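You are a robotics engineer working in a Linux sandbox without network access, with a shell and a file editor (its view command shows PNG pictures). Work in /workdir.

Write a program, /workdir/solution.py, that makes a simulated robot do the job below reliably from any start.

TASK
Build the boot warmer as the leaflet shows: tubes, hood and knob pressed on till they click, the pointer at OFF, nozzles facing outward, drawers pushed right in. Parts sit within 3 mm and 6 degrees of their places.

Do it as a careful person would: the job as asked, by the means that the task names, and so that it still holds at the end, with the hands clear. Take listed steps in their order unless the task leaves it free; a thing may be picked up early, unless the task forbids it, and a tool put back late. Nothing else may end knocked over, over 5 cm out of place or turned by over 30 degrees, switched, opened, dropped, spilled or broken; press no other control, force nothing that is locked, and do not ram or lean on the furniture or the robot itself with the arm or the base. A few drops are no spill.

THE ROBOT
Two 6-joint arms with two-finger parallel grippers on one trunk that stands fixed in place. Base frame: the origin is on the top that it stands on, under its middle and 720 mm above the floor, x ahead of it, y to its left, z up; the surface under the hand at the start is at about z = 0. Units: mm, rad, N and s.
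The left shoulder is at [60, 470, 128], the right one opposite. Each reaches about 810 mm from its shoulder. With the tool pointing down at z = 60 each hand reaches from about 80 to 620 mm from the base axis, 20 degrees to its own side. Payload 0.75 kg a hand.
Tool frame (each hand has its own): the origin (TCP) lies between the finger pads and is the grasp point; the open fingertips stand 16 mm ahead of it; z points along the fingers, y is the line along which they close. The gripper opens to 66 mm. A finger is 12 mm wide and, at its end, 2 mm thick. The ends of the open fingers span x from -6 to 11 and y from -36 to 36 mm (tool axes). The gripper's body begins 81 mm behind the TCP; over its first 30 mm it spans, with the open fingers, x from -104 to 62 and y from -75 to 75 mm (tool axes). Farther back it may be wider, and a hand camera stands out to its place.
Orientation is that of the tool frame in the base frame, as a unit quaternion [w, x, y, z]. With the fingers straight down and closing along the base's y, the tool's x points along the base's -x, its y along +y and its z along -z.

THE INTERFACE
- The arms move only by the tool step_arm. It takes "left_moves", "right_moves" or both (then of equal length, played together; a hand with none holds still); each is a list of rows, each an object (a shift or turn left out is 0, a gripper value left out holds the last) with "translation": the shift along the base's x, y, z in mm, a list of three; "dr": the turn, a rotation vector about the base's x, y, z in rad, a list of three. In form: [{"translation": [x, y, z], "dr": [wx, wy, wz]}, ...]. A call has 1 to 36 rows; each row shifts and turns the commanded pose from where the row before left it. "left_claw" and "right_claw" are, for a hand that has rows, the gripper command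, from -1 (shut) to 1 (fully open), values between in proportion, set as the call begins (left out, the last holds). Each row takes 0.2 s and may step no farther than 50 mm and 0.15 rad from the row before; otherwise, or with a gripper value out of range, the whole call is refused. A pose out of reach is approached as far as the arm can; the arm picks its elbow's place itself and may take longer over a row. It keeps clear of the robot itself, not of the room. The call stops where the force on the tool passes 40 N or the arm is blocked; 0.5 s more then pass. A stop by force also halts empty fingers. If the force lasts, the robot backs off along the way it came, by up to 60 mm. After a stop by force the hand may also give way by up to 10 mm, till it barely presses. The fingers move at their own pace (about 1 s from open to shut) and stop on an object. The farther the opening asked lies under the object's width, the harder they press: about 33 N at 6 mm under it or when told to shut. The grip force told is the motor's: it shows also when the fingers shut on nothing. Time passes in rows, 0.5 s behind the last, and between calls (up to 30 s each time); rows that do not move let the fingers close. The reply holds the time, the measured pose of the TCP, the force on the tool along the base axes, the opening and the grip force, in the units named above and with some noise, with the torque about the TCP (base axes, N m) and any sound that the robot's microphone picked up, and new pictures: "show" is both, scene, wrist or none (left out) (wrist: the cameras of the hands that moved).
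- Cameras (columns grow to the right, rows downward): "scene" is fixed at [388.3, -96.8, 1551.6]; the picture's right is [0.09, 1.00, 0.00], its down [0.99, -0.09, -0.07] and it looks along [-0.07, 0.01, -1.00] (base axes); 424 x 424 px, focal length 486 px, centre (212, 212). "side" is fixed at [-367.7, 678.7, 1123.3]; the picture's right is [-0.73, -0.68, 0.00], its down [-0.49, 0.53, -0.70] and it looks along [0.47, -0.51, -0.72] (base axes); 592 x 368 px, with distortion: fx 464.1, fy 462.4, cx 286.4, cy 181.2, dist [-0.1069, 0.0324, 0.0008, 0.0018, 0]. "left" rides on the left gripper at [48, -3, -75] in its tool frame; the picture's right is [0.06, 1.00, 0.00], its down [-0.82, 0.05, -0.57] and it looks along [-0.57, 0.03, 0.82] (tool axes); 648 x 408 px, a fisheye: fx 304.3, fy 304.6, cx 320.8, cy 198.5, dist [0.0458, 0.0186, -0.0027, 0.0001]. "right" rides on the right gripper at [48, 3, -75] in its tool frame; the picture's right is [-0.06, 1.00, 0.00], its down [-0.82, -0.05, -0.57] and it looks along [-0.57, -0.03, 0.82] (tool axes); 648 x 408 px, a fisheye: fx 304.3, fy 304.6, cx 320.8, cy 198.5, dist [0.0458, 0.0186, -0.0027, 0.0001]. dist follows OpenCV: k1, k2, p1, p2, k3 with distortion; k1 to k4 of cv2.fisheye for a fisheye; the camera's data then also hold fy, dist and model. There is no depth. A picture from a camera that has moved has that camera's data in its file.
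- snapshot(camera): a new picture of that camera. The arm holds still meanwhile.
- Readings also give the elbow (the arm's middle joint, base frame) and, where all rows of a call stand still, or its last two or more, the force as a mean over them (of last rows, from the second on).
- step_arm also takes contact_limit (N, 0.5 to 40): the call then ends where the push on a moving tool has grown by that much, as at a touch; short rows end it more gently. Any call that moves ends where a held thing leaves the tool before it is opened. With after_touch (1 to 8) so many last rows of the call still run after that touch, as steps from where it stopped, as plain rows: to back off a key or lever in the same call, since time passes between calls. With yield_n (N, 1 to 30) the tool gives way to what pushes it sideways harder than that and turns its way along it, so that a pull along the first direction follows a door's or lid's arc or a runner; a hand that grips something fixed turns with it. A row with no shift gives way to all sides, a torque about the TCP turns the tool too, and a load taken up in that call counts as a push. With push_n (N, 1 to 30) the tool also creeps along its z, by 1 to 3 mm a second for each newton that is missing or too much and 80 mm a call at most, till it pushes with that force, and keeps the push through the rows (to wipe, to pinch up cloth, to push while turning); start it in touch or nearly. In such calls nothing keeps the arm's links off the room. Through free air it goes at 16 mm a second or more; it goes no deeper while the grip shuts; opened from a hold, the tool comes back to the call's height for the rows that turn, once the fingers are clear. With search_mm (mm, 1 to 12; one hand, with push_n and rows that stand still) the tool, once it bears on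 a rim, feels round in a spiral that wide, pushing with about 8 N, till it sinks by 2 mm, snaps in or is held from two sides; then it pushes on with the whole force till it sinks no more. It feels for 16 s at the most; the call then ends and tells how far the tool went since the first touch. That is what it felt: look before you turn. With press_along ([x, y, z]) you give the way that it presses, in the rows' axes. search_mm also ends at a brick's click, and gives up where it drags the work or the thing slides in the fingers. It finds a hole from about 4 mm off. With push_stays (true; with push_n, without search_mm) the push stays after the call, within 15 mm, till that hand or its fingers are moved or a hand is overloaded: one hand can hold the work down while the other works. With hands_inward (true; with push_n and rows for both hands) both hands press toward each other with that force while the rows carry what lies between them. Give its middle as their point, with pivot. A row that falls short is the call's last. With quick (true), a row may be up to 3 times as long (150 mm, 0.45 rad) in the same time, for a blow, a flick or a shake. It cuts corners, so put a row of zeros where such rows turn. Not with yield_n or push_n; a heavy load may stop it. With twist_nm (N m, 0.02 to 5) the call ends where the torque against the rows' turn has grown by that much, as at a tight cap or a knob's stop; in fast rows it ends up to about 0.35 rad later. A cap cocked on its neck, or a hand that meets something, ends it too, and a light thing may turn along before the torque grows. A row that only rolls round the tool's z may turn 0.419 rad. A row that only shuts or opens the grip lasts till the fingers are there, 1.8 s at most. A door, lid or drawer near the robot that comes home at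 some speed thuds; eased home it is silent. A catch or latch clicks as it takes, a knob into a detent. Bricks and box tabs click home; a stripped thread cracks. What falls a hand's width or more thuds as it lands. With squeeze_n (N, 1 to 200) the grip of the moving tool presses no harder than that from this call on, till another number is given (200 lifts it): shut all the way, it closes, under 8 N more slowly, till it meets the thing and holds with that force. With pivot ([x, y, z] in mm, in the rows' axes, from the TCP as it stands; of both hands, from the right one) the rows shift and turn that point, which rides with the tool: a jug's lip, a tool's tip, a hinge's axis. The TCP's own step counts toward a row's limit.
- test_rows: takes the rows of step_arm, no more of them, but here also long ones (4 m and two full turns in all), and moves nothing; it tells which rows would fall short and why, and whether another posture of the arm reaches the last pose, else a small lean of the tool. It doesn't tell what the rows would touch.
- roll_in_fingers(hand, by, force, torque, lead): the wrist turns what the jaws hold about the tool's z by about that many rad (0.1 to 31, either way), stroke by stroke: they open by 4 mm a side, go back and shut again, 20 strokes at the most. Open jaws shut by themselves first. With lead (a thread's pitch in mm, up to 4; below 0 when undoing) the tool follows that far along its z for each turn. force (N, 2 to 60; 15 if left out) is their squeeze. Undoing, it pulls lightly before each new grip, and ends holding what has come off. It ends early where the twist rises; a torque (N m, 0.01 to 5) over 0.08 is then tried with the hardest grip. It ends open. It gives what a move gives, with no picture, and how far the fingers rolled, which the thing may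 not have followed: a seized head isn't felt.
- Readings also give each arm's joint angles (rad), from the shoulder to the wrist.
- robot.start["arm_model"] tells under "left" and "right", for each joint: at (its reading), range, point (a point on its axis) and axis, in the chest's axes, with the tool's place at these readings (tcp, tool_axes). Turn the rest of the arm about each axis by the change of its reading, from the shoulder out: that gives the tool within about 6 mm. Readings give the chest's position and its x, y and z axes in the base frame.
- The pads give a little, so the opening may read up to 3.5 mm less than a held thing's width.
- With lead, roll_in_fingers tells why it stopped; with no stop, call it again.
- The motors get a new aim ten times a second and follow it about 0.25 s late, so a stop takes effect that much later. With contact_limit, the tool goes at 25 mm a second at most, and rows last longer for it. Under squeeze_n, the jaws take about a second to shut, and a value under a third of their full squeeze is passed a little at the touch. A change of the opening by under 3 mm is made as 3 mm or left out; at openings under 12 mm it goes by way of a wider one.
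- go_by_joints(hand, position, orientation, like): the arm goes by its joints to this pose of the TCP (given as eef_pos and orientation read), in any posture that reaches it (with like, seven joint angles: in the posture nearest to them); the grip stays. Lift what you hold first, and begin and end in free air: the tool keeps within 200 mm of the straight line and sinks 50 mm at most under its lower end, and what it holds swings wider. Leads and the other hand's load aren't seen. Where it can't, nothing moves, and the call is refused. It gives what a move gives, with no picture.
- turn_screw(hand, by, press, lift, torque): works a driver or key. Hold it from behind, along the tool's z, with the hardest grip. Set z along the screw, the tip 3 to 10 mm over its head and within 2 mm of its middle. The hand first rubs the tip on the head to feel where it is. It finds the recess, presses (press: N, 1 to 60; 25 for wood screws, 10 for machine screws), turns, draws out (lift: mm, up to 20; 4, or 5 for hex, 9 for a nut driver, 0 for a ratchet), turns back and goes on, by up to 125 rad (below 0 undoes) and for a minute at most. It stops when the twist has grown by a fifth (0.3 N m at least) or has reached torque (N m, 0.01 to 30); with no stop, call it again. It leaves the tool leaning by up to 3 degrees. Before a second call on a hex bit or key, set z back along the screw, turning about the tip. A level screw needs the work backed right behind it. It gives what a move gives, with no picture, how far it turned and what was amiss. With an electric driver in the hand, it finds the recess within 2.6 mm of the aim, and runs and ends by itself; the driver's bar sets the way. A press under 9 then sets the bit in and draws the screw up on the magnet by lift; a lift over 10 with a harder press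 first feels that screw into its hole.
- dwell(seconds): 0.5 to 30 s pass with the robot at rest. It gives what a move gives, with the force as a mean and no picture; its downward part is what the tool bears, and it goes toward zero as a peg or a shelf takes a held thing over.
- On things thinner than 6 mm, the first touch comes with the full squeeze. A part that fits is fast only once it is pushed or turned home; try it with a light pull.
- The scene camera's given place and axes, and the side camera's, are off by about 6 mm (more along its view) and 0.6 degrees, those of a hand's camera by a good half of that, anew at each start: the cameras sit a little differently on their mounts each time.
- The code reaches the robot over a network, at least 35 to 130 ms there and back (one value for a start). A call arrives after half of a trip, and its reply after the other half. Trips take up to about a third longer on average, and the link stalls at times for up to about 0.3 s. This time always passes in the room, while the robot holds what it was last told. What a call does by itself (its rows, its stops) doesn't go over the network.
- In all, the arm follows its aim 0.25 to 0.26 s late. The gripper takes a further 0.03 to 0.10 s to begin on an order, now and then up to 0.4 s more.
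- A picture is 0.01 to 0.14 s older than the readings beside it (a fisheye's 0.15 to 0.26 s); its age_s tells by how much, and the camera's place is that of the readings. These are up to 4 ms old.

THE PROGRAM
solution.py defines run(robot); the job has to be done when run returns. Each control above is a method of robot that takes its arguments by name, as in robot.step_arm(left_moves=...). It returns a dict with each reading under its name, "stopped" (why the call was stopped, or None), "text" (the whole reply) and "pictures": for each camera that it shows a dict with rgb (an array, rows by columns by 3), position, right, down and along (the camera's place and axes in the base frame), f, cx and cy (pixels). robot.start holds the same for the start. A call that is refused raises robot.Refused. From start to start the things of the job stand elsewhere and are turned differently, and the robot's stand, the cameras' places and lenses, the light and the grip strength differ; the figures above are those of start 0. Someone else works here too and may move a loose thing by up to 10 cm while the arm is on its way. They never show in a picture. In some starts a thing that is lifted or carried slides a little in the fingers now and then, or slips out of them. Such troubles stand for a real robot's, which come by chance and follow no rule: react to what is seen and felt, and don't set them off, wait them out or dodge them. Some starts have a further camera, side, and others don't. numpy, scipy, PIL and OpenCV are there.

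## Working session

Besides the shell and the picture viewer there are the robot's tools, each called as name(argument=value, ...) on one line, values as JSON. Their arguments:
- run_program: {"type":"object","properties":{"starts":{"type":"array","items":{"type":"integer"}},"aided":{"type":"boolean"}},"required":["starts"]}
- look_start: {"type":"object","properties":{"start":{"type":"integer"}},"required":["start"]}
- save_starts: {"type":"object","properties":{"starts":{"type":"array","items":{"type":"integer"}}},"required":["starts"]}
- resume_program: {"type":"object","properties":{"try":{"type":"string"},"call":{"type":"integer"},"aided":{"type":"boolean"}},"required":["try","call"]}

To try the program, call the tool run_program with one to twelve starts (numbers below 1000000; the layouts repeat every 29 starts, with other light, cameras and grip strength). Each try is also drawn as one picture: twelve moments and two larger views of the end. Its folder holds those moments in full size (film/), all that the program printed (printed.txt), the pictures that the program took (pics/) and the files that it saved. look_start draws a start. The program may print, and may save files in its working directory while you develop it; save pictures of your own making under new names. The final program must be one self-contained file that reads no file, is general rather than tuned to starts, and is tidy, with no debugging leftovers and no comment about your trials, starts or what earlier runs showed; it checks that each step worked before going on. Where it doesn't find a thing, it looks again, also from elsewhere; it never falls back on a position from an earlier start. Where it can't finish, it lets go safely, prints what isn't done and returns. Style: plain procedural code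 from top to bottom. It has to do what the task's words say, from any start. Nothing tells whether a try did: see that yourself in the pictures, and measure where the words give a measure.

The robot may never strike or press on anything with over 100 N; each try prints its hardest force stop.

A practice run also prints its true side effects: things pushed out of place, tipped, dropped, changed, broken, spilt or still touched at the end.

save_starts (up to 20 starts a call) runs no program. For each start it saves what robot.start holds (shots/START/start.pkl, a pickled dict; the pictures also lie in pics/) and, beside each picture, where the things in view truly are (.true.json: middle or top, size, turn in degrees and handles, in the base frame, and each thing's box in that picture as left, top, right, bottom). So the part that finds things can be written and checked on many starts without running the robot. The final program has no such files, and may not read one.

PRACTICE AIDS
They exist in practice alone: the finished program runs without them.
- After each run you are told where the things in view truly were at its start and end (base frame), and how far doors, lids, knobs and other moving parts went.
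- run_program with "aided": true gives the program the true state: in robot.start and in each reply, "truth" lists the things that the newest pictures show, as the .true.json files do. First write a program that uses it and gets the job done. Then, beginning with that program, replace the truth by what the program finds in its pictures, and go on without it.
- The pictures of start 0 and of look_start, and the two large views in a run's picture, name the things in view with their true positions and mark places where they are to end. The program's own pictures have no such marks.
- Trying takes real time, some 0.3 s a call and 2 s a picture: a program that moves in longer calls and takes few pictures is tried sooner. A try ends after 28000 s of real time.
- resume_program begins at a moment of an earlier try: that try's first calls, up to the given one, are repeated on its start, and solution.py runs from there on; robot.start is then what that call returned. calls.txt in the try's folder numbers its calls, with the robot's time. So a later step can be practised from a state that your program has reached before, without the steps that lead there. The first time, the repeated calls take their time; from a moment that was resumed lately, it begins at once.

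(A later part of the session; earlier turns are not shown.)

```bash
cd /workdir && ls -la . src dev tmp | head -120 && wc -l src/*.py && cat dev/build.sh dev/logged.py dev/lib.py
```

```text
.:
total 104
drwxr-xr-x 10 agent agent  4096 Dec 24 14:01 .
drwxr-xr-x 22 root  root   4096 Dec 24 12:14 ..
drwxr-xr-x  2 agent agent  4096 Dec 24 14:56 __pycache__
drwxr-xr-x  2 agent agent  4096 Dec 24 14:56 dev
drwxr-xr-x  2 agent agent  4096 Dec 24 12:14 pics
drwxr-xr-x 46 agent agent  4096 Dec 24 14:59 runs
drwxr-xr-x 31 agent agent  4096 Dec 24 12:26 shots
-rw-r--r--  1 agent agent 63209 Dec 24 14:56 solution.py
drwxr-xr-x  2 agent agent  4096 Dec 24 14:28 src
drwxr-xr-x  3 agent agent  4096 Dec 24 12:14 start0
drwxr-xr-x  2 agent agent  4096 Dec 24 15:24 tmp

dev:
total 112
drwxr-xr-x  2 agent agent 4096 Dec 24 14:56 .
drwxr-xr-x 10 agent agent 4096 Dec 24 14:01 ..
-rw-r--r--  1 agent agent 4118 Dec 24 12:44 ba1.py
-rw-r--r--  1 agent agent 1746 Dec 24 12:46 ba2.py
-rw-r--r--  1 agent agent 1842 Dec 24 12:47 ba3.py
-rw-r--r--  1 agent agent   94 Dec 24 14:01 build.sh
-rw-r--r--  1 agent agent 1096 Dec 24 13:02 cal24.py
-rw-r--r--  1 agent agent 1579 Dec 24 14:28 data.py
-rw-r--r--  1 agent agent 3751 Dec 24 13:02 dims.py
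-rw-r--r--  1 agent agent 1404 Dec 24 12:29 e1.py
-rw-r--r--  1 agent agent 1844 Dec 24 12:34 e2.py
-rw-r--r--  1 agent agent 3131 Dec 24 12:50 e3.py
-rw-r--r--  1 agent agent 2398 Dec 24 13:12 e4.py
-rw-r--r--  1 agent agent 7021 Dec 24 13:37 e5.py
-rw-r--r--  1 agent agent 1219 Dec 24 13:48 e6.py
-rw-r--r--  1 agent agent  572 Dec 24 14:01 e7.py
-rw-r--r--  1 agent agent 3090 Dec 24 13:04 fitdims.py
-rw-r--r--  1 agent agent 2935 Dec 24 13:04 fitfix.py
-rw-r--r--  1 agent agent 1994 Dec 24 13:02 fitparts.py
-rw-r--r--  1 agent agent 2979 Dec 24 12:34 kin.py
-rw-r--r--  1 agent agent 2341 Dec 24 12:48 km1.py
-rw-r--r--  1 agent agent 1240 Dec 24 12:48 km2.py
-rw-r--r--  1 agent agent 1264 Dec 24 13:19 lib.py
-rw-r--r--  1 agent agent  889 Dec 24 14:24 logged.py
-rw-r--r--  1 agent agent 1410 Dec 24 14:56 maps.py
-rw-r--r--  1 agent agent 1401 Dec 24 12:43 vis0.py

src:
total 100
drwxr-xr-x  2 agent agent  4096 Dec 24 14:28 .
drwxr-xr-x 10 agent agent  4096 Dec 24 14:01 ..
-rw-r--r--  1 agent agent  4539 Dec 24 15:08 10_geom.py
-rw-r--r--  1 agent agent  4313 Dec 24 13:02 20_mesh.py
-rw-r--r--  1 agent agent 10457 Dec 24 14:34 30_vision.py
-rw-r--r--  1 agent agent  1607 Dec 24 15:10 35_hand.py
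-rw-r--r--  1 agent agent  8929 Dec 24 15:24 40_things.py
-rw-r--r--  1 agent agent 11352 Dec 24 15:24 50_motion.py
-rw-r--r--  1 agent agent  9505 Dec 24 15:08 60_calibrate.py
-rw-r--r--  1 agent agent 11879 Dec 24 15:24 65_find.py
-rw-r--r--  1 agent agent 10985 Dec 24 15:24 70_plan.py

tmp:
total 479352
drwxr-xr-x  2 agent agent      4096 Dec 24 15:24 .
drwxr-xr-x 10 agent agent      4096 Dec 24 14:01 ..
-rw-r--r--  1 agent agent     76364 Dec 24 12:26 T.pkl
-rw-r--r--  1 agent agent 198551043 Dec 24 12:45 V.pkl
-rw-r--r--  1 agent agent 189394704 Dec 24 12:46 V2.pkl
-rw-r--r--  1 agent agent  87878140 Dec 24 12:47 V3.pkl
-rw-r--r--  1 agent agent   1340480 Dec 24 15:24 a.png
-rw-r--r--  1 agent agent      1104 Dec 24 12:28 am.py
-rw-r--r--  1 agent agent    187750 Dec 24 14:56 b.png
-rw-r--r--  1 agent agent      1486 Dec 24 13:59 b1.py
-rw-r--r--  1 agent agent   1090751 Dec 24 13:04 c.png
-rw-r--r--  1 agent agent      1813 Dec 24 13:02 cal.pkl
-rw-r--r--  1 agent agent       253 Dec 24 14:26 d0.py
-rw-r--r--  1 agent agent      1184 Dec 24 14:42 d1.py
-rw-r--r--  1 agent agent       831 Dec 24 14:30 d2.py
-rw-r--r--  1 agent agent      1309 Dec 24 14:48 d3.py
-rw-r--r--  1 agent agent       400 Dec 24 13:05 f1.py
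-rw-r--r--  1 agent agent      1194 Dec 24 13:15 f2.py
-rw-r--r--  1 agent agent      1390 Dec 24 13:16 f3.py
-rw-r--r--  1 agent agent       636 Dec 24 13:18 f4.py
-rw-r--r--  1 agent agent       560 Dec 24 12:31 grid.py
-rw-r--r--  1 agent agent       593 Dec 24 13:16 j1.py
-rw-r--r--  1 agent agent      1342 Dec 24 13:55 j2.py
-rw-r--r--  1 agent agent    308029 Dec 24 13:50 keep.pkl
-rw-r--r--  1 agent agent   2829036 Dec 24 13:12 log.pkl
-rw-r--r--  1 agent agent   3042667 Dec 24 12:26 m0.png
-rw-r--r--  1 agent agent       436 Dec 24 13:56 m1.py
-rw-r--r--  1 agent agent   2940475 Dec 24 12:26 m10.png
-rw-r--r--  1 agent agent   2723709 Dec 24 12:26 m20.png
-rw-r--r--  1 agent agent       859 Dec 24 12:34 mock.py
-rw-r--r--  1 agent agent       853 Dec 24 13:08 mock2.py
-rw-r--r--  1 agent agent      1287 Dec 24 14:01 mock3.py
-rw-r--r--  1 agent agent       628 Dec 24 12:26 mont.py
-rw-r--r--  1 agent agent       623 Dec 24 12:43 o1.py
-rw-r--r--  1 agent agent      2475 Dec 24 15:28 o1.txt
-rw-r--r--  1 agent agent       389 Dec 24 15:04 o2.txt
-rw-r--r--  1 agent agent      1168 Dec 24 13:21 p1.py
-rw-r--r--  1 agent agent      2473 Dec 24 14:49 parts0.pkl
-rw-r--r--  1 agent agent      2473 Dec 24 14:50 parts1.pkl
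-rw-r--r--  1 agent agent      2473 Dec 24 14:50 parts10.pkl
-rw-r--r--  1 agent agent      2473 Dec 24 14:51 parts11.pkl
-rw-r--r--  1 agent agent      2637 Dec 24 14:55 parts12.pkl
-rw-r--r--  1 agent agent      2473 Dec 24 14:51 parts13.pkl
-rw-r--r--  1 agent agent      2801 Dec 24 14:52 parts14.pkl
-rw-r--r--  1 agent agent      2473 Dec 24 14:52 parts15.pkl
-rw-r--r--  1 agent agent      2309 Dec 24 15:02 parts16.pkl
-rw-r--r--  1 agent agent      2473 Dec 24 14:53 parts17.pkl
-rw-r--r--  1 agent agent      2473 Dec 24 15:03 parts18.pkl
-rw-r--r--  1 agent agent      2473 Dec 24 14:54 parts19.pkl
-rw-r--r--  1 agent agent      2473 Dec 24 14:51 parts2.pkl
-rw-r--r--  1 agent agent      2473 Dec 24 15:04 parts20.pkl
-rw-r--r--  1 agent agent      2309 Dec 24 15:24 parts21.pkl
-rw-r--r--  1 agent agent      2473 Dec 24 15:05 parts22.pkl
-rw-r--r--  1 agent agent      2473 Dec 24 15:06 parts23.pkl
-rw-r--r--  1 agent agent      2637 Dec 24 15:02 parts24.pkl
-rw-r--r--  1 agent agent      2473 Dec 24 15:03 parts25.pkl
-rw-r--r--  1 agent agent      2473 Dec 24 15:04 parts26.pkl
-rw-r--r--  1 agent agent      2473 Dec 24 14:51 parts3.pkl
-rw-r--r--  1 agent agent      2473 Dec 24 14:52 parts4.pkl
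-rw-r--r--  1 agent agent      2473 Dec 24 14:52 parts5.pkl
-rw-r--r--  1 agent agent      2473 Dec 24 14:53 parts6.pkl
  135 src/10_geom.py
   90 src/20_mesh.py
  185 src/30_vision.py
   32 src/35_hand.py
  157 src/40_things.py
  227 src/50_motion.py
  182 src/60_calibrate.py
  204 src/65_find.py
  182 src/70_plan.py
 1394 total
cd /workdir; cat src/*.py dev/logged.py "$@" > solution.py; python3 -m py_compile solution.py


import pickle,time,traceback
np.set_printoptions(precision=1,suppress=True,linewidth=200)
OUT=[]
def say(*a):
    OUT.append(' '.join(map(str,a))); open('out.txt','a').write(OUT[-1]+'\n')
class Logged:
    def __init__(s,robot): s.robot=robot; s.start=robot.start; s.Refused=robot.Refused; s.log=[]; s.n=0; s.last=robot.start
    def __getattr__(s,name):
        def f(**k):
            r=getattr(s.robot,name)(**k); s.n+=1; r2=dict(r)
            if 'time' in r: s.last=r
            r2['pictures']={c:dict(p,rgb=None) for c,p in r.get('pictures',{}).items()}
            s.log.append((name,k,r2))
            extra=[l for l in r['text'].split('\n') if not l.startswith(('left','right','time','chest','stop','hardest','taken','scene','pictures')) and l.strip()]
            if extra or r['stopped']: say('   #%d'%s.n,r['stopped'],str(extra)[:200])
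            return r
        return f
import glob,pickle,time,sys,os
for f in sorted(glob.glob('/workdir/src/*.py')): exec(compile(open(f).read(),f,'exec'))
np.set_printoptions(precision=2,suppress=True,linewidth=200)
def draw(view,items,s=2,crop=None,at=None):
    im=np.clip(view.colour[...,::-1]**.8*220,0,255).astype(np.uint8); im=cv2.resize(im,None,fx=s,fy=s,interpolation=cv2.INTER_CUBIC)
    U=[np.zeros((0,2))]
    for m,T in items:
        l=outline(m,T,view,2); U.append(l.pixels)
        for u in l.pixels: cv2.circle(im,tuple(np.round(((u+.5)*s-.5)*16).astype(int)),9,(0,255,0),-1,cv2.LINE_AA,4)
    if crop:
        U=np.vstack(U); c=((U.min(0)+U.max(0))/2*s).astype(int) if len(U) else (np.array([324,150])*s).astype(int)
        if at is not None: c=(np.clip(project(view.lens,apply(invert(view.camera),at)),0,[647,407])*s).astype(int)
        im=cv2.copyMakeBorder(im,crop,crop,crop,crop,0)[c[1]+crop//2:c[1]+crop//2+crop,c[0]+crop//2:c[0]+crop//2+crop]
    return np.ascontiguousarray(im)
def label(im,t): cv2.putText(im,t,(3,14),0,.45,(0,0,0),3); cv2.putText(im,t,(3,14),0,.45,(0,255,255),1); return im
def sheet(T,cols,f='/workdir/tmp/a.png'):
    T=list(T)
    while len(T)%cols: T.append(T[0]*0)
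    cv2.imwrite(f,np.vstack([np.hstack(T[i:i+cols]) for i in range(0,len(T),cols)]))
```

```bash
cd /workdir && cat src/10_geom.py src/20_mesh.py src/30_vision.py
```

```text
"""Builds the boot warmer with two arms and their hand cameras.

All places are kept in the frame of the work board: its origin lies on the table under the middle of
the base, x points away from the robot and y to the left. Each arm is first calibrated against that
frame. Parts are found and measured by fitting their shapes to the edges in the pictures.
Units are mm, rad, N and s; a pose is a 4 x 4 matrix.
"""
import cv2
import numpy as np
from scipy.sparse.csgraph import dijkstra
from scipy.spatial import ConvexHull, cKDTree
from scipy.spatial.transform import Rotation

X, Y, Z = np.eye(3)
DEG = np.pi / 180
SIDE = {"left": 1, "right": -1}
OTHER = {"left": "right", "right": "left"}


class Record:
    """A bundle of named values."""

    def __init__(self, **values):
        vars(self).update(values)


# ---------------------------------------------------------------- poses

def rot(vector):
    return cv2.Rodrigues(np.array(vector, float))[0]


def rotvec(R):
    return Rotation.from_matrix(R).as_rotvec()


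def norm(v):
    return np.sqrt(np.einsum("...i,...i", v, v))


def unit(v):
    return v / (norm(v)[..., None] + 1e-12)


def pose(place=(0, 0, 0), turn=(0, 0, 0)):
    T = np.eye(4)
    T[:3, :3] = rot(turn)
    T[:3, 3] = place
    return T


def frame(place, z, y):
    """The pose whose z axis is z and whose y axis lies nearest to y."""
    z = unit(z)
    y = unit(y - z * (z @ y))
    T = pose(place)
    T[:3, :3] = np.column_stack([np.cross(y, z), y, z])
    return T


invert = np.linalg.inv


def apply(T, points):
    return np.asarray(points) @ T[..., :3, :3].swapaxes(-1, -2) + (T[:3, 3] if T.ndim == 2 else T[..., None, :3, 3])


def twist(six):
    return pose(six[3:], six[:3])


def untwist(T):
    return np.r_[rotvec(T[:3, :3]), T[:3, 3]]


def angle(a, b):
    return np.arccos(np.clip(unit(a) @ unit(b), -1, 1))


def grid(*axes):
    return np.stack(np.meshgrid(*axes, indexing="ij"), -1).reshape(-1, len(axes))


# ---------------------------------------------------------------- the arms

UPPER_ARM, ELBOW_SET, FOREARM, HAND = 300.0, 59.55, 300.0, 199.8
JOINT_LOW = np.array([-2.4, -1.7, 0.62, -2.9, 0.25, -2.95])
JOINT_HIGH = np.array([2.4, 1.15, 2.95, 2.9, 2.12, 2.95])
JOINT_SLACK = np.array([2.2, 10.5, 5.5, 3, 2.5, 2.5]) / 1000


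def about(axis, angles):
    """Poses turned by these angles about the x, y or z axis (0, 1 or 2)."""
    T = np.tile(np.eye(4), np.shape(angles) + (1, 1))
    i, j = (axis + 1) % 3, (axis + 2) % 3
    T[..., i, i] = T[..., j, j] = np.cos(angles)
    T[..., j, i], T[..., i, j] = np.sin(angles), -np.sin(angles)
    return T


def links(q):
    """Poses of the elbow, the wrist and the tool for the joint angles q, seen from the shoulder."""
    elbow = about(2, q[..., 0]) @ about(1, q[..., 1]) @ pose([ELBOW_SET, 0, UPPER_ARM]) @ about(1, q[..., 2])
    wrist = elbow @ pose(FOREARM * Z) @ about(2, q[..., 3]) @ about(1, q[..., 4])
    return elbow, wrist, wrist @ about(2, q[..., 5]) @ pose(HAND * Z)


def joints_for(T):
    """Joint angles for tool poses seen from the shoulder; out of reach, the elbow comes out straight."""
    x, y, z = np.moveaxis(T[..., :3, 3] - HAND * T[..., :3, 2], -1, 0)
    upper, bend = np.hypot(ELBOW_SET, UPPER_ARM), np.arctan2(ELBOW_SET, UPPER_ARM)
    fold = np.arccos(np.clip((x * x + y * y + z * z - upper ** 2 - FOREARM ** 2) / (2 * upper * FOREARM), -1, 1))
    waist, elbow = np.arctan2(y, x), fold + bend
    shoulder = np.arctan2(np.hypot(x, y), z) - np.arctan2(FOREARM * np.sin(fold), upper + FOREARM * np.cos(fold)) - bend
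    M = about(1, -shoulder - elbow) @ about(2, -waist) @ T
    return np.stack([waist, shoulder, elbow, np.arctan2(M[..., 1, 2], M[..., 0, 2]),
                     np.arccos(np.clip(M[..., 2, 2], -1, 1)), np.arctan2(M[..., 2, 1], -M[..., 2, 0])], -1)


def shoulder_of(hand):
    return pose([60, 470 * SIDE[hand], 128])


def read_tool(reply, hand):
    w, x, y, z = reply[hand + "_orientation"]
    return pose(reply[hand + "_eef_pos"], Rotation.from_quat([x, y, z, w]).as_rotvec())


def read_joints(reply, hand):
    """The six joint angles, signed alike for both arms and refined by the finer reading of the tool's place."""
    q = np.array(reply[hand + "_joint angles"])[[0, 1, 3, 4, 5, 6]]
    q[[0, 3, 5]] *= -SIDE[hand]
    miss = np.array(reply[hand + "_eef_pos"]) - (shoulder_of(hand) @ links(q)[2])[:3, 3]
    slopes = (links(q + np.eye(6) * 1e-3)[2] - links(q)[2])[:, :3, 3].T
    return q + 1e-3 * slopes.T @ np.linalg.solve(slopes @ slopes.T + 0.01 * np.eye(3), miss)


# ---------------------------------------------------------------- shapes

def circle(radius, z, at=(0, 0), n=24):
    a = np.arange(n) * 2 * np.pi / n
    radius = radius * (1 + 3.3 / n ** 2)
    return np.column_stack([at[0] + radius * np.cos(a), at[1] + radius * np.sin(a), np.full(n, float(z))])


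def rectangle(half_x, half_y, z, at=(0, 0), corner=0):
    points = []
    for k, (i, j) in enumerate([(1, 1), (-1, 1), (-1, -1), (1, -1)]):
        for a in (k + np.linspace(0, 1, 5 if corner else 1)) * np.pi / 2:
            points.append([at[0] + i * (half_x - corner) + corner * np.cos(a),
                           at[1] + j * (half_y - corner) + corner * np.sin(a), z])
    return np.array(points, float)


def loft(rings, paints, T=np.eye(4)):
    """A skin over anticlockwise rings, closed at both ends; paints is one name, or one for each band and cap."""
    ends = [np.tile(ring.mean(0), (len(ring), 1)) for ring in (rings[0], rings[-1])]
    rings = apply(T, np.array([ends[0], *rings, ends[1]]))
    return rings, [paints] * (len(rings) - 1) if isinstance(paints, str) else paints


def lathe(profile, paints, at=(0, 0), n=24):
    return loft([circle(radius, z, at, n) for radius, z in profile], paints)


def block(low, high, paint):
    half, at = (np.array(high) - low) / 2, (np.array(high) + low) / 2
    return loft([rectangle(half[0], half[1], z, at) for z in (low[2], high[2])], paint)


def patch(rings, paints, T=np.eye(4)):
    """A flat print on a surface: its outlines from the outside in, and the paints around and within them."""
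    middle = rings[0].mean(0)
    rim = middle + (rings[0] - middle) * 1.01
    return apply(T, np.array([rim, *rings, np.tile(middle, (len(rim), 1))])), paints


def shape(*skins):
    """Joins skins into faces with normals and paints, and the edges between the faces."""
    quads, paints, ends, sides = [], [], [], []
    for rings, names in skins:
        n, first = rings.shape[1], len(quads)
        for k, name in enumerate(names):
            for i in range(n):
                j, face = (i + 1) % n, first + k * n + i
                quads.append([rings[k, i], rings[k, j], rings[k + 1, j], rings[k + 1, i]])
                paints.append(name)
                ends.append([rings[k, j], rings[k + 1, j]])
                sides.append([face, first + k * n + j])
                if k:
                    ends.append([rings[k, i], rings[k, j]])
                    sides.append([face, face - n])
    quads, paints, sides = np.array(quads), np.array(paints), np.array(sides)
    normals = unit(np.cross(quads[:, 2] - quads[:, 0], quads[:, 3] - quads[:, 1]))
    sharp = (normals[sides[:, 0]] * normals[sides[:, 1]]).sum(1) < 0.75
    return Record(quads=quads, normals=normals, middles=quads.mean(1), paints=paints, ends=np.array(ends),
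                  sides=sides, sharp=sharp, printed=paints[sides[:, 0]] != paints[sides[:, 1]])


def scatter(model, spacing):
    """Points about spacing apart on a shape's faces, and the face of each."""
    points, faces = [], []
    for face, (a, b, c, d) in enumerate(model.quads):
        counts = [int(max(norm(b - a), norm(c - d)) * 2 / spacing) + 2, int(max(norm(d - a), norm(c - b)) * 2 / spacing) + 2]
        u, v = grid(*[np.linspace(0, 1, count) for count in counts]).T[..., None]
        points.append((a * (1 - u) + b * u) * (1 - v) + (d * (1 - u) + c * u) * v)
        faces += [face] * len(u)
    points = np.vstack(points)
    keep = np.unique(np.round(points / spacing), axis=0, return_index=True)[1]
    return points[keep], np.array(faces)[keep]


def hidden(model, eye, points, margin=1.0):
    """Which points the shape covers as seen from eye; all in the shape's frame."""
    height = ((model.middles - eye) * model.normals).sum(1)
    front = height < -1e-6
    corners, lines = model.quads[front] - eye, points - eye
    walls = np.cross(corners, np.roll(corners, -1, 1)).transpose(1, 2, 0)
    through = (lines @ walls[0] <= 1e-6) & (lines @ walls[1] <= 1e-6)
    through &= (lines @ walls[2] <= 1e-6) & (lines @ walls[3] <= 1e-6)
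    i, j = np.nonzero(through)
    share = height[front][j] / np.minimum((lines[i] * model.normals[front][j]).sum(1), -1e-9)
    covered = np.zeros(len(points), bool)
    covered[i[(1 - share) * norm(lines[i]) > margin]] = True
    return covered


# ---------------------------------------------------------------- pictures

BRIGHTNESS = {"black": 0, "dark": 1, "orange": 2, "red": 2, "blue": 2, "ring": 3, "wood": 3, "grey": 4, "white": 5}


def project(lens, points):
    """Pixels of points that are given in the camera's frame."""
    out = np.hypot(points[..., 0], points[..., 1]) + 1e-9
    if lens.get("model") == "fisheye":
        a, k = np.arctan2(out, points[..., 2]), [float(k) for k in lens["dist"]]
        b = a * a
        scale = a * (1 + b * (k[0] + b * (k[1] + b * (k[2] + b * k[3])))) / out
    else:
        scale = 1 / np.maximum(points[..., 2], 1e-3)
    return np.stack([lens["cx"] + lens["f"] * scale * points[..., 0],
                     lens["cy"] + lens.get("fy", lens["f"]) * scale * points[..., 1]], -1)


def rays(lens, pixels):
    """Directions, in a hand camera's frame, in which it sees these pixels."""
    x, y = (pixels[..., 0] - lens["cx"]) / lens["f"], (pixels[..., 1] - lens["cy"]) / lens["fy"]
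    out, a = np.hypot(x, y) + 1e-12, np.linspace(0, 1.6, 800)
    a = np.interp(out, a * np.polyval([*lens["dist"][::-1], 1], a * a), a)
    return np.stack([np.sin(a) * x / out, np.sin(a) * y / out, np.cos(a)], -1)


def sample(image, pixels):
    flat = pixels.reshape(-1, 2).astype(np.float32)
    padded = np.vstack([flat, np.zeros((1000 - len(flat) % 1000, 2), np.float32)]).reshape(-1, 1000, 2)
    values = cv2.remap(image, padded, None, cv2.INTER_LINEAR, borderMode=cv2.BORDER_REPLICATE)
    return values.reshape(-1, *image.shape[2:])[:len(flat)].reshape(pixels.shape[:-1] + image.shape[2:])


def ramp(value, low, high):
    return np.clip((value - low) / (high - low), 0, 1)


def given_camera(picture):
    return frame(picture["position"], np.array(picture["along"]), np.array(picture["down"]))


def in_picture(view, pixels, margin=3):
    rows, columns = view.colour.shape[:2]
    x, y = pixels[..., 0], pixels[..., 1]
    inside = (x > margin) & (y > margin) & (x < columns - 1 - margin) & (y < rows - 1 - margin)
    return inside & (np.hypot(x - view.lens["cx"], y - view.lens["cy"]) < 350)


def make_view(picture, camera):
    """A picture scaled to its white, with its lens and the camera's pose."""
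    rgb = picture["rgb"].astype(np.float32)
    few = rgb[::4, ::4].reshape(-1, 3) + 1
    plain = few[(few.max(1) < 1.32 * few.min(1)) & (few.max(1) < 250) & (few.mean(1) > 0.7 * np.percentile(few.mean(1), 90))]
    cast = np.median(plain / plain.mean(1, keepdims=True), 0) if len(plain) > 200 else np.ones(3)
    colour = (rgb / cast / np.clip(np.percentile(few.max(1), 90), 110, 235)).astype(np.float32)
    lens = {key: picture[key] for key in ("f", "fy", "cx", "cy", "dist", "model") if key in picture}
    return Record(colour=colour, lens=lens, camera=camera, covers=[])


def paint_match(paint, colours):
    """How well colours match a paint, from 0 to 1."""
    red, green, blue = np.moveaxis(colours, -1, 0) + 0.02
    top, low = np.maximum(np.maximum(red, green), blue), np.minimum(np.minimum(red, green), blue)
    if paint in ("orange", "red"):
        warm = ramp(green / red, 0.72, 0.6) * ramp(blue / red, 0.62, 0.5) * ramp(red, 0.12, 0.2)
        return warm * ramp((green - blue) / (np.abs(red - blue) + 1e-3), *((0.08, 0.16) if paint == "orange" else (0.18, 0.1)))
    if paint == "blue":
        return ramp(blue - 1.2 * red, 0.02, 0.09)
    if paint == "wood":
        return ramp(blue / red, 0.9, 0.82) * ramp(green / red, 0.62, 0.72) * ramp(top, 0.15, 0.25)
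    if paint == "grey":
        return ramp(top, 0.2, 0.35) * ramp(low / top, 0.68, 0.8)
    if paint == "white":
        return ramp(top, 0.3, 0.45) * ramp(low / top, 0.62, 0.76)
    return ramp(0.8 * top - low, 0.08, 0) * ramp(top, *{"dark": (0.56, 0.4), "black": (0.7, 0.45), "ring": (0.15, 0.25)}[paint])


def outline(model, T, view, spacing, covers=()):
    """Points along the edges of a shape at pose T that show in the view, spacing pixels apart."""
    to_camera = invert(view.camera) @ T
    eye = invert(to_camera)[:3, 3]
    front = (((eye - model.middles) * model.normals).sum(1) > 0)[model.sides]
    rim = front[:, 0] != front[:, 1]
    edges = np.flatnonzero(rim | (model.sharp | model.printed) & front[:, 0])
    a, b = unit(model.ends[edges, 0] - eye), unit(model.ends[edges, 1] - eye)
    run = np.r_[0, np.cumsum(norm(a - b))] * view.lens["f"]
    at = np.interp(np.arange(spacing / 2, run[-1], spacing), run, np.arange(len(run)))
    edges, share = edges[np.minimum(at.astype(int), len(edges) - 1)], at % 1
    along = model.ends[edges, 1] - model.ends[edges, 0]
    points = model.ends[edges, 0] + share[:, None] * along
    rim, sides = rim[edges], model.sides[edges]
    inner, outer = np.where(front[edges, :1], sides, sides[:, ::-1]).T
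    away = np.where(rim[:, None], model.normals[inner] + model.normals[outer], points - model.middles[inner])
    along = unit(np.where((rim & ~model.sharp[edges])[:, None], np.cross(away, points - eye), along))
    across = unit(np.cross(along, points - eye))
    across *= np.sign((across * away).sum(1))[:, None]
    pixels = project(view.lens, apply(to_camera, points))
    tangent = unit(project(view.lens, apply(to_camera, points + 0.1 * along)) - pixels)
    normal = tangent[:, ::-1] * [1, -1]
    normal *= np.sign(((project(view.lens, apply(to_camera, points + 0.1 * across)) - pixels) * normal).sum(1))[:, None]
    shown = in_picture(view, pixels) & (apply(to_camera, points)[:, 2] > 10)
    shown &= rim | (np.abs(model.normals[inner] * unit(points - eye)).sum(1) > 0.1)
    beside = across * (norm(points - eye) / view.lens["f"])[:, None]
    shown[shown] = ~hidden(model, eye, (points + 0.3 * beside * rim[:, None])[shown], 1.5)
    for cover, place in [*view.covers, *covers]:
        to_cover = invert(place) @ T
        probes = apply(to_cover, np.vstack([(points + 3 * beside)[shown], (points - 3 * beside)[shown]]))
        shown[shown] = ~hidden(cover, apply(to_cover, eye), probes, 2.5).reshape(2, -1).any(0)
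    found = dict(points=points, pixels=pixels, normal=normal, tangent=tangent, rim=rim, edges=edges, share=share,
                 inner=model.paints[inner], outer=np.where(rim, "", model.paints[outer]))
    return Record(**{key: value[shown] for key, value in found.items()})


def find_edges(view, line, reach):
    """For each outline point: how far out along its normal the matching edge lies, and how clear that edge is."""
    steps = np.arange(-reach - 2.5, reach + 2.6, 0.5)
    pixels = line.pixels[:, None] + steps[:, None] * line.normal[:, None]
    colour = sum(sample(view.colour, pixels + side * line.tangent[:, None]) for side in (-1, 0, 1)) / 3
    soft, colour = cv2.blur(colour, (3, 1)), colour ** 1.5
    change = colour[:, 6:-2] - colour[:, 2:-6] + 2 * (colour[:, 5:-3] - colour[:, 3:-5])
    strength = norm(change) / 3.5
    level = np.maximum(colour[:, 8:], colour[:, :-8]).max(2) + 0.08
    score = strength / (strength + 0.12 * level)
    for inner, outer in set(zip(line.inner, line.outer)):
        rows = (line.inner == inner) & (line.outer == outer)
        match = paint_match(inner, soft[rows])
        score[rows] *= 0.15 + 0.85 * match[:, :-8]
        if not outer:
            score[rows] *= 1 - (0.2 if inner in ("white", "grey", "wood") else 0.5) * match[:, 8:]
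            if inner == "dark":
                score[rows] *= np.where(change[rows].sum(2) > 0, 1, 0.3)
        elif outer == inner:
            score[rows] *= 0.7 * match[:, 8:]
        else:
            score[rows] *= change[rows].sum(2) * (BRIGHTNESS[outer] - BRIGHTNESS[inner]) > 0
    steps = steps[5:-5]
    low, middle, high = strength[:, :-2], strength[:, 1:-1], strength[:, 2:]
    score = score[:, 1:-1] * (middle >= low) * (middle > high) * in_picture(view, pixels[:, 5:-5], 1)
    best = np.arange(len(score)), (score * np.exp(-0.4 * (steps / reach) ** 2)).argmax(1)
    fine = 0.25 * (low[best] - high[best]) / np.minimum(low[best] - 2 * middle[best] + high[best], -1e-9)
    return steps[best[1]] + np.clip(fine, -0.25, 0.25), ramp(score[best], 0.1, 0.5)


def fit(model, T, views, spread, reaches=(6, 4, 2.5, 1.5), pivot=None, covers=(), spacing=3):
    """Moves a shape from pose T onto the edges in the views.

    spread tells how far it may turn about and shift along the axes of pivot, which is T unless given.
    The result holds the pose, the share of the edges that were met, and how firmly they hold the pose.
    """
    pivot = T if pivot is None else pivot
    local, moved, prior = invert(pivot) @ T, np.zeros(6), np.diag(1 / np.square(spread))
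    firmness, met, count = np.zeros((6, 6)), 0.0, 0
    for reach in reaches:
        points, planes, heights, weights, rims = [], [], [], [], []
        for view in views:
            line = outline(model, pivot @ twist(moved) @ local, view, spacing, covers)
            if not len(line.points):
                continue
            offset, clear = find_edges(view, line, reach)
            edge = line.pixels + offset[:, None] * line.normal
            camera = invert(pivot) @ view.camera
            ray = rays(view.lens, edge)
            plane = unit(np.cross(ray, rays(view.lens, edge + line.tangent))) @ camera[:3, :3].T
            plane *= view.lens["f"] / norm(apply(twist(moved) @ local, line.points) - camera[:3, 3])[:, None]
            points.append(apply(local, line.points))
            planes.append(plane)
            heights.append(plane @ camera[:3, 3])
            weights.append(clear)
            rims.append(line.outer != line.inner)
        if not points:
            break
        points, planes, heights, weights, rims = map(np.concatenate, (points, planes, heights, weights, rims))
        for scale in np.array([0.7, 0.4, 0.25, 0.2]) * reach + 0.2:
            turned = points @ rot(moved[:3]).T
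            miss = ((turned + moved[3:]) * planes).sum(1) - heights
            slopes = np.hstack([np.cross(turned, planes), planes])
            weighted = slopes.T * (weights / (1 + (miss / scale) ** 2) ** 2 * spacing / 3)
            firmness = weighted @ slopes
            step = -np.linalg.solve(firmness + prior, weighted @ miss + prior @ moved)
            moved = np.r_[rotvec(rot(step[:3]) @ rot(moved[:3])), moved[3:] + step[3:]]
        count = rims.sum()
        met = (weights * np.exp(-0.5 * (miss / 0.8) ** 2))[rims].sum() / max(count, 1)
    return Record(T=pivot @ twist(moved) @ local, met=met, length=count * spacing, firmness=firmness, moved=moved)
```

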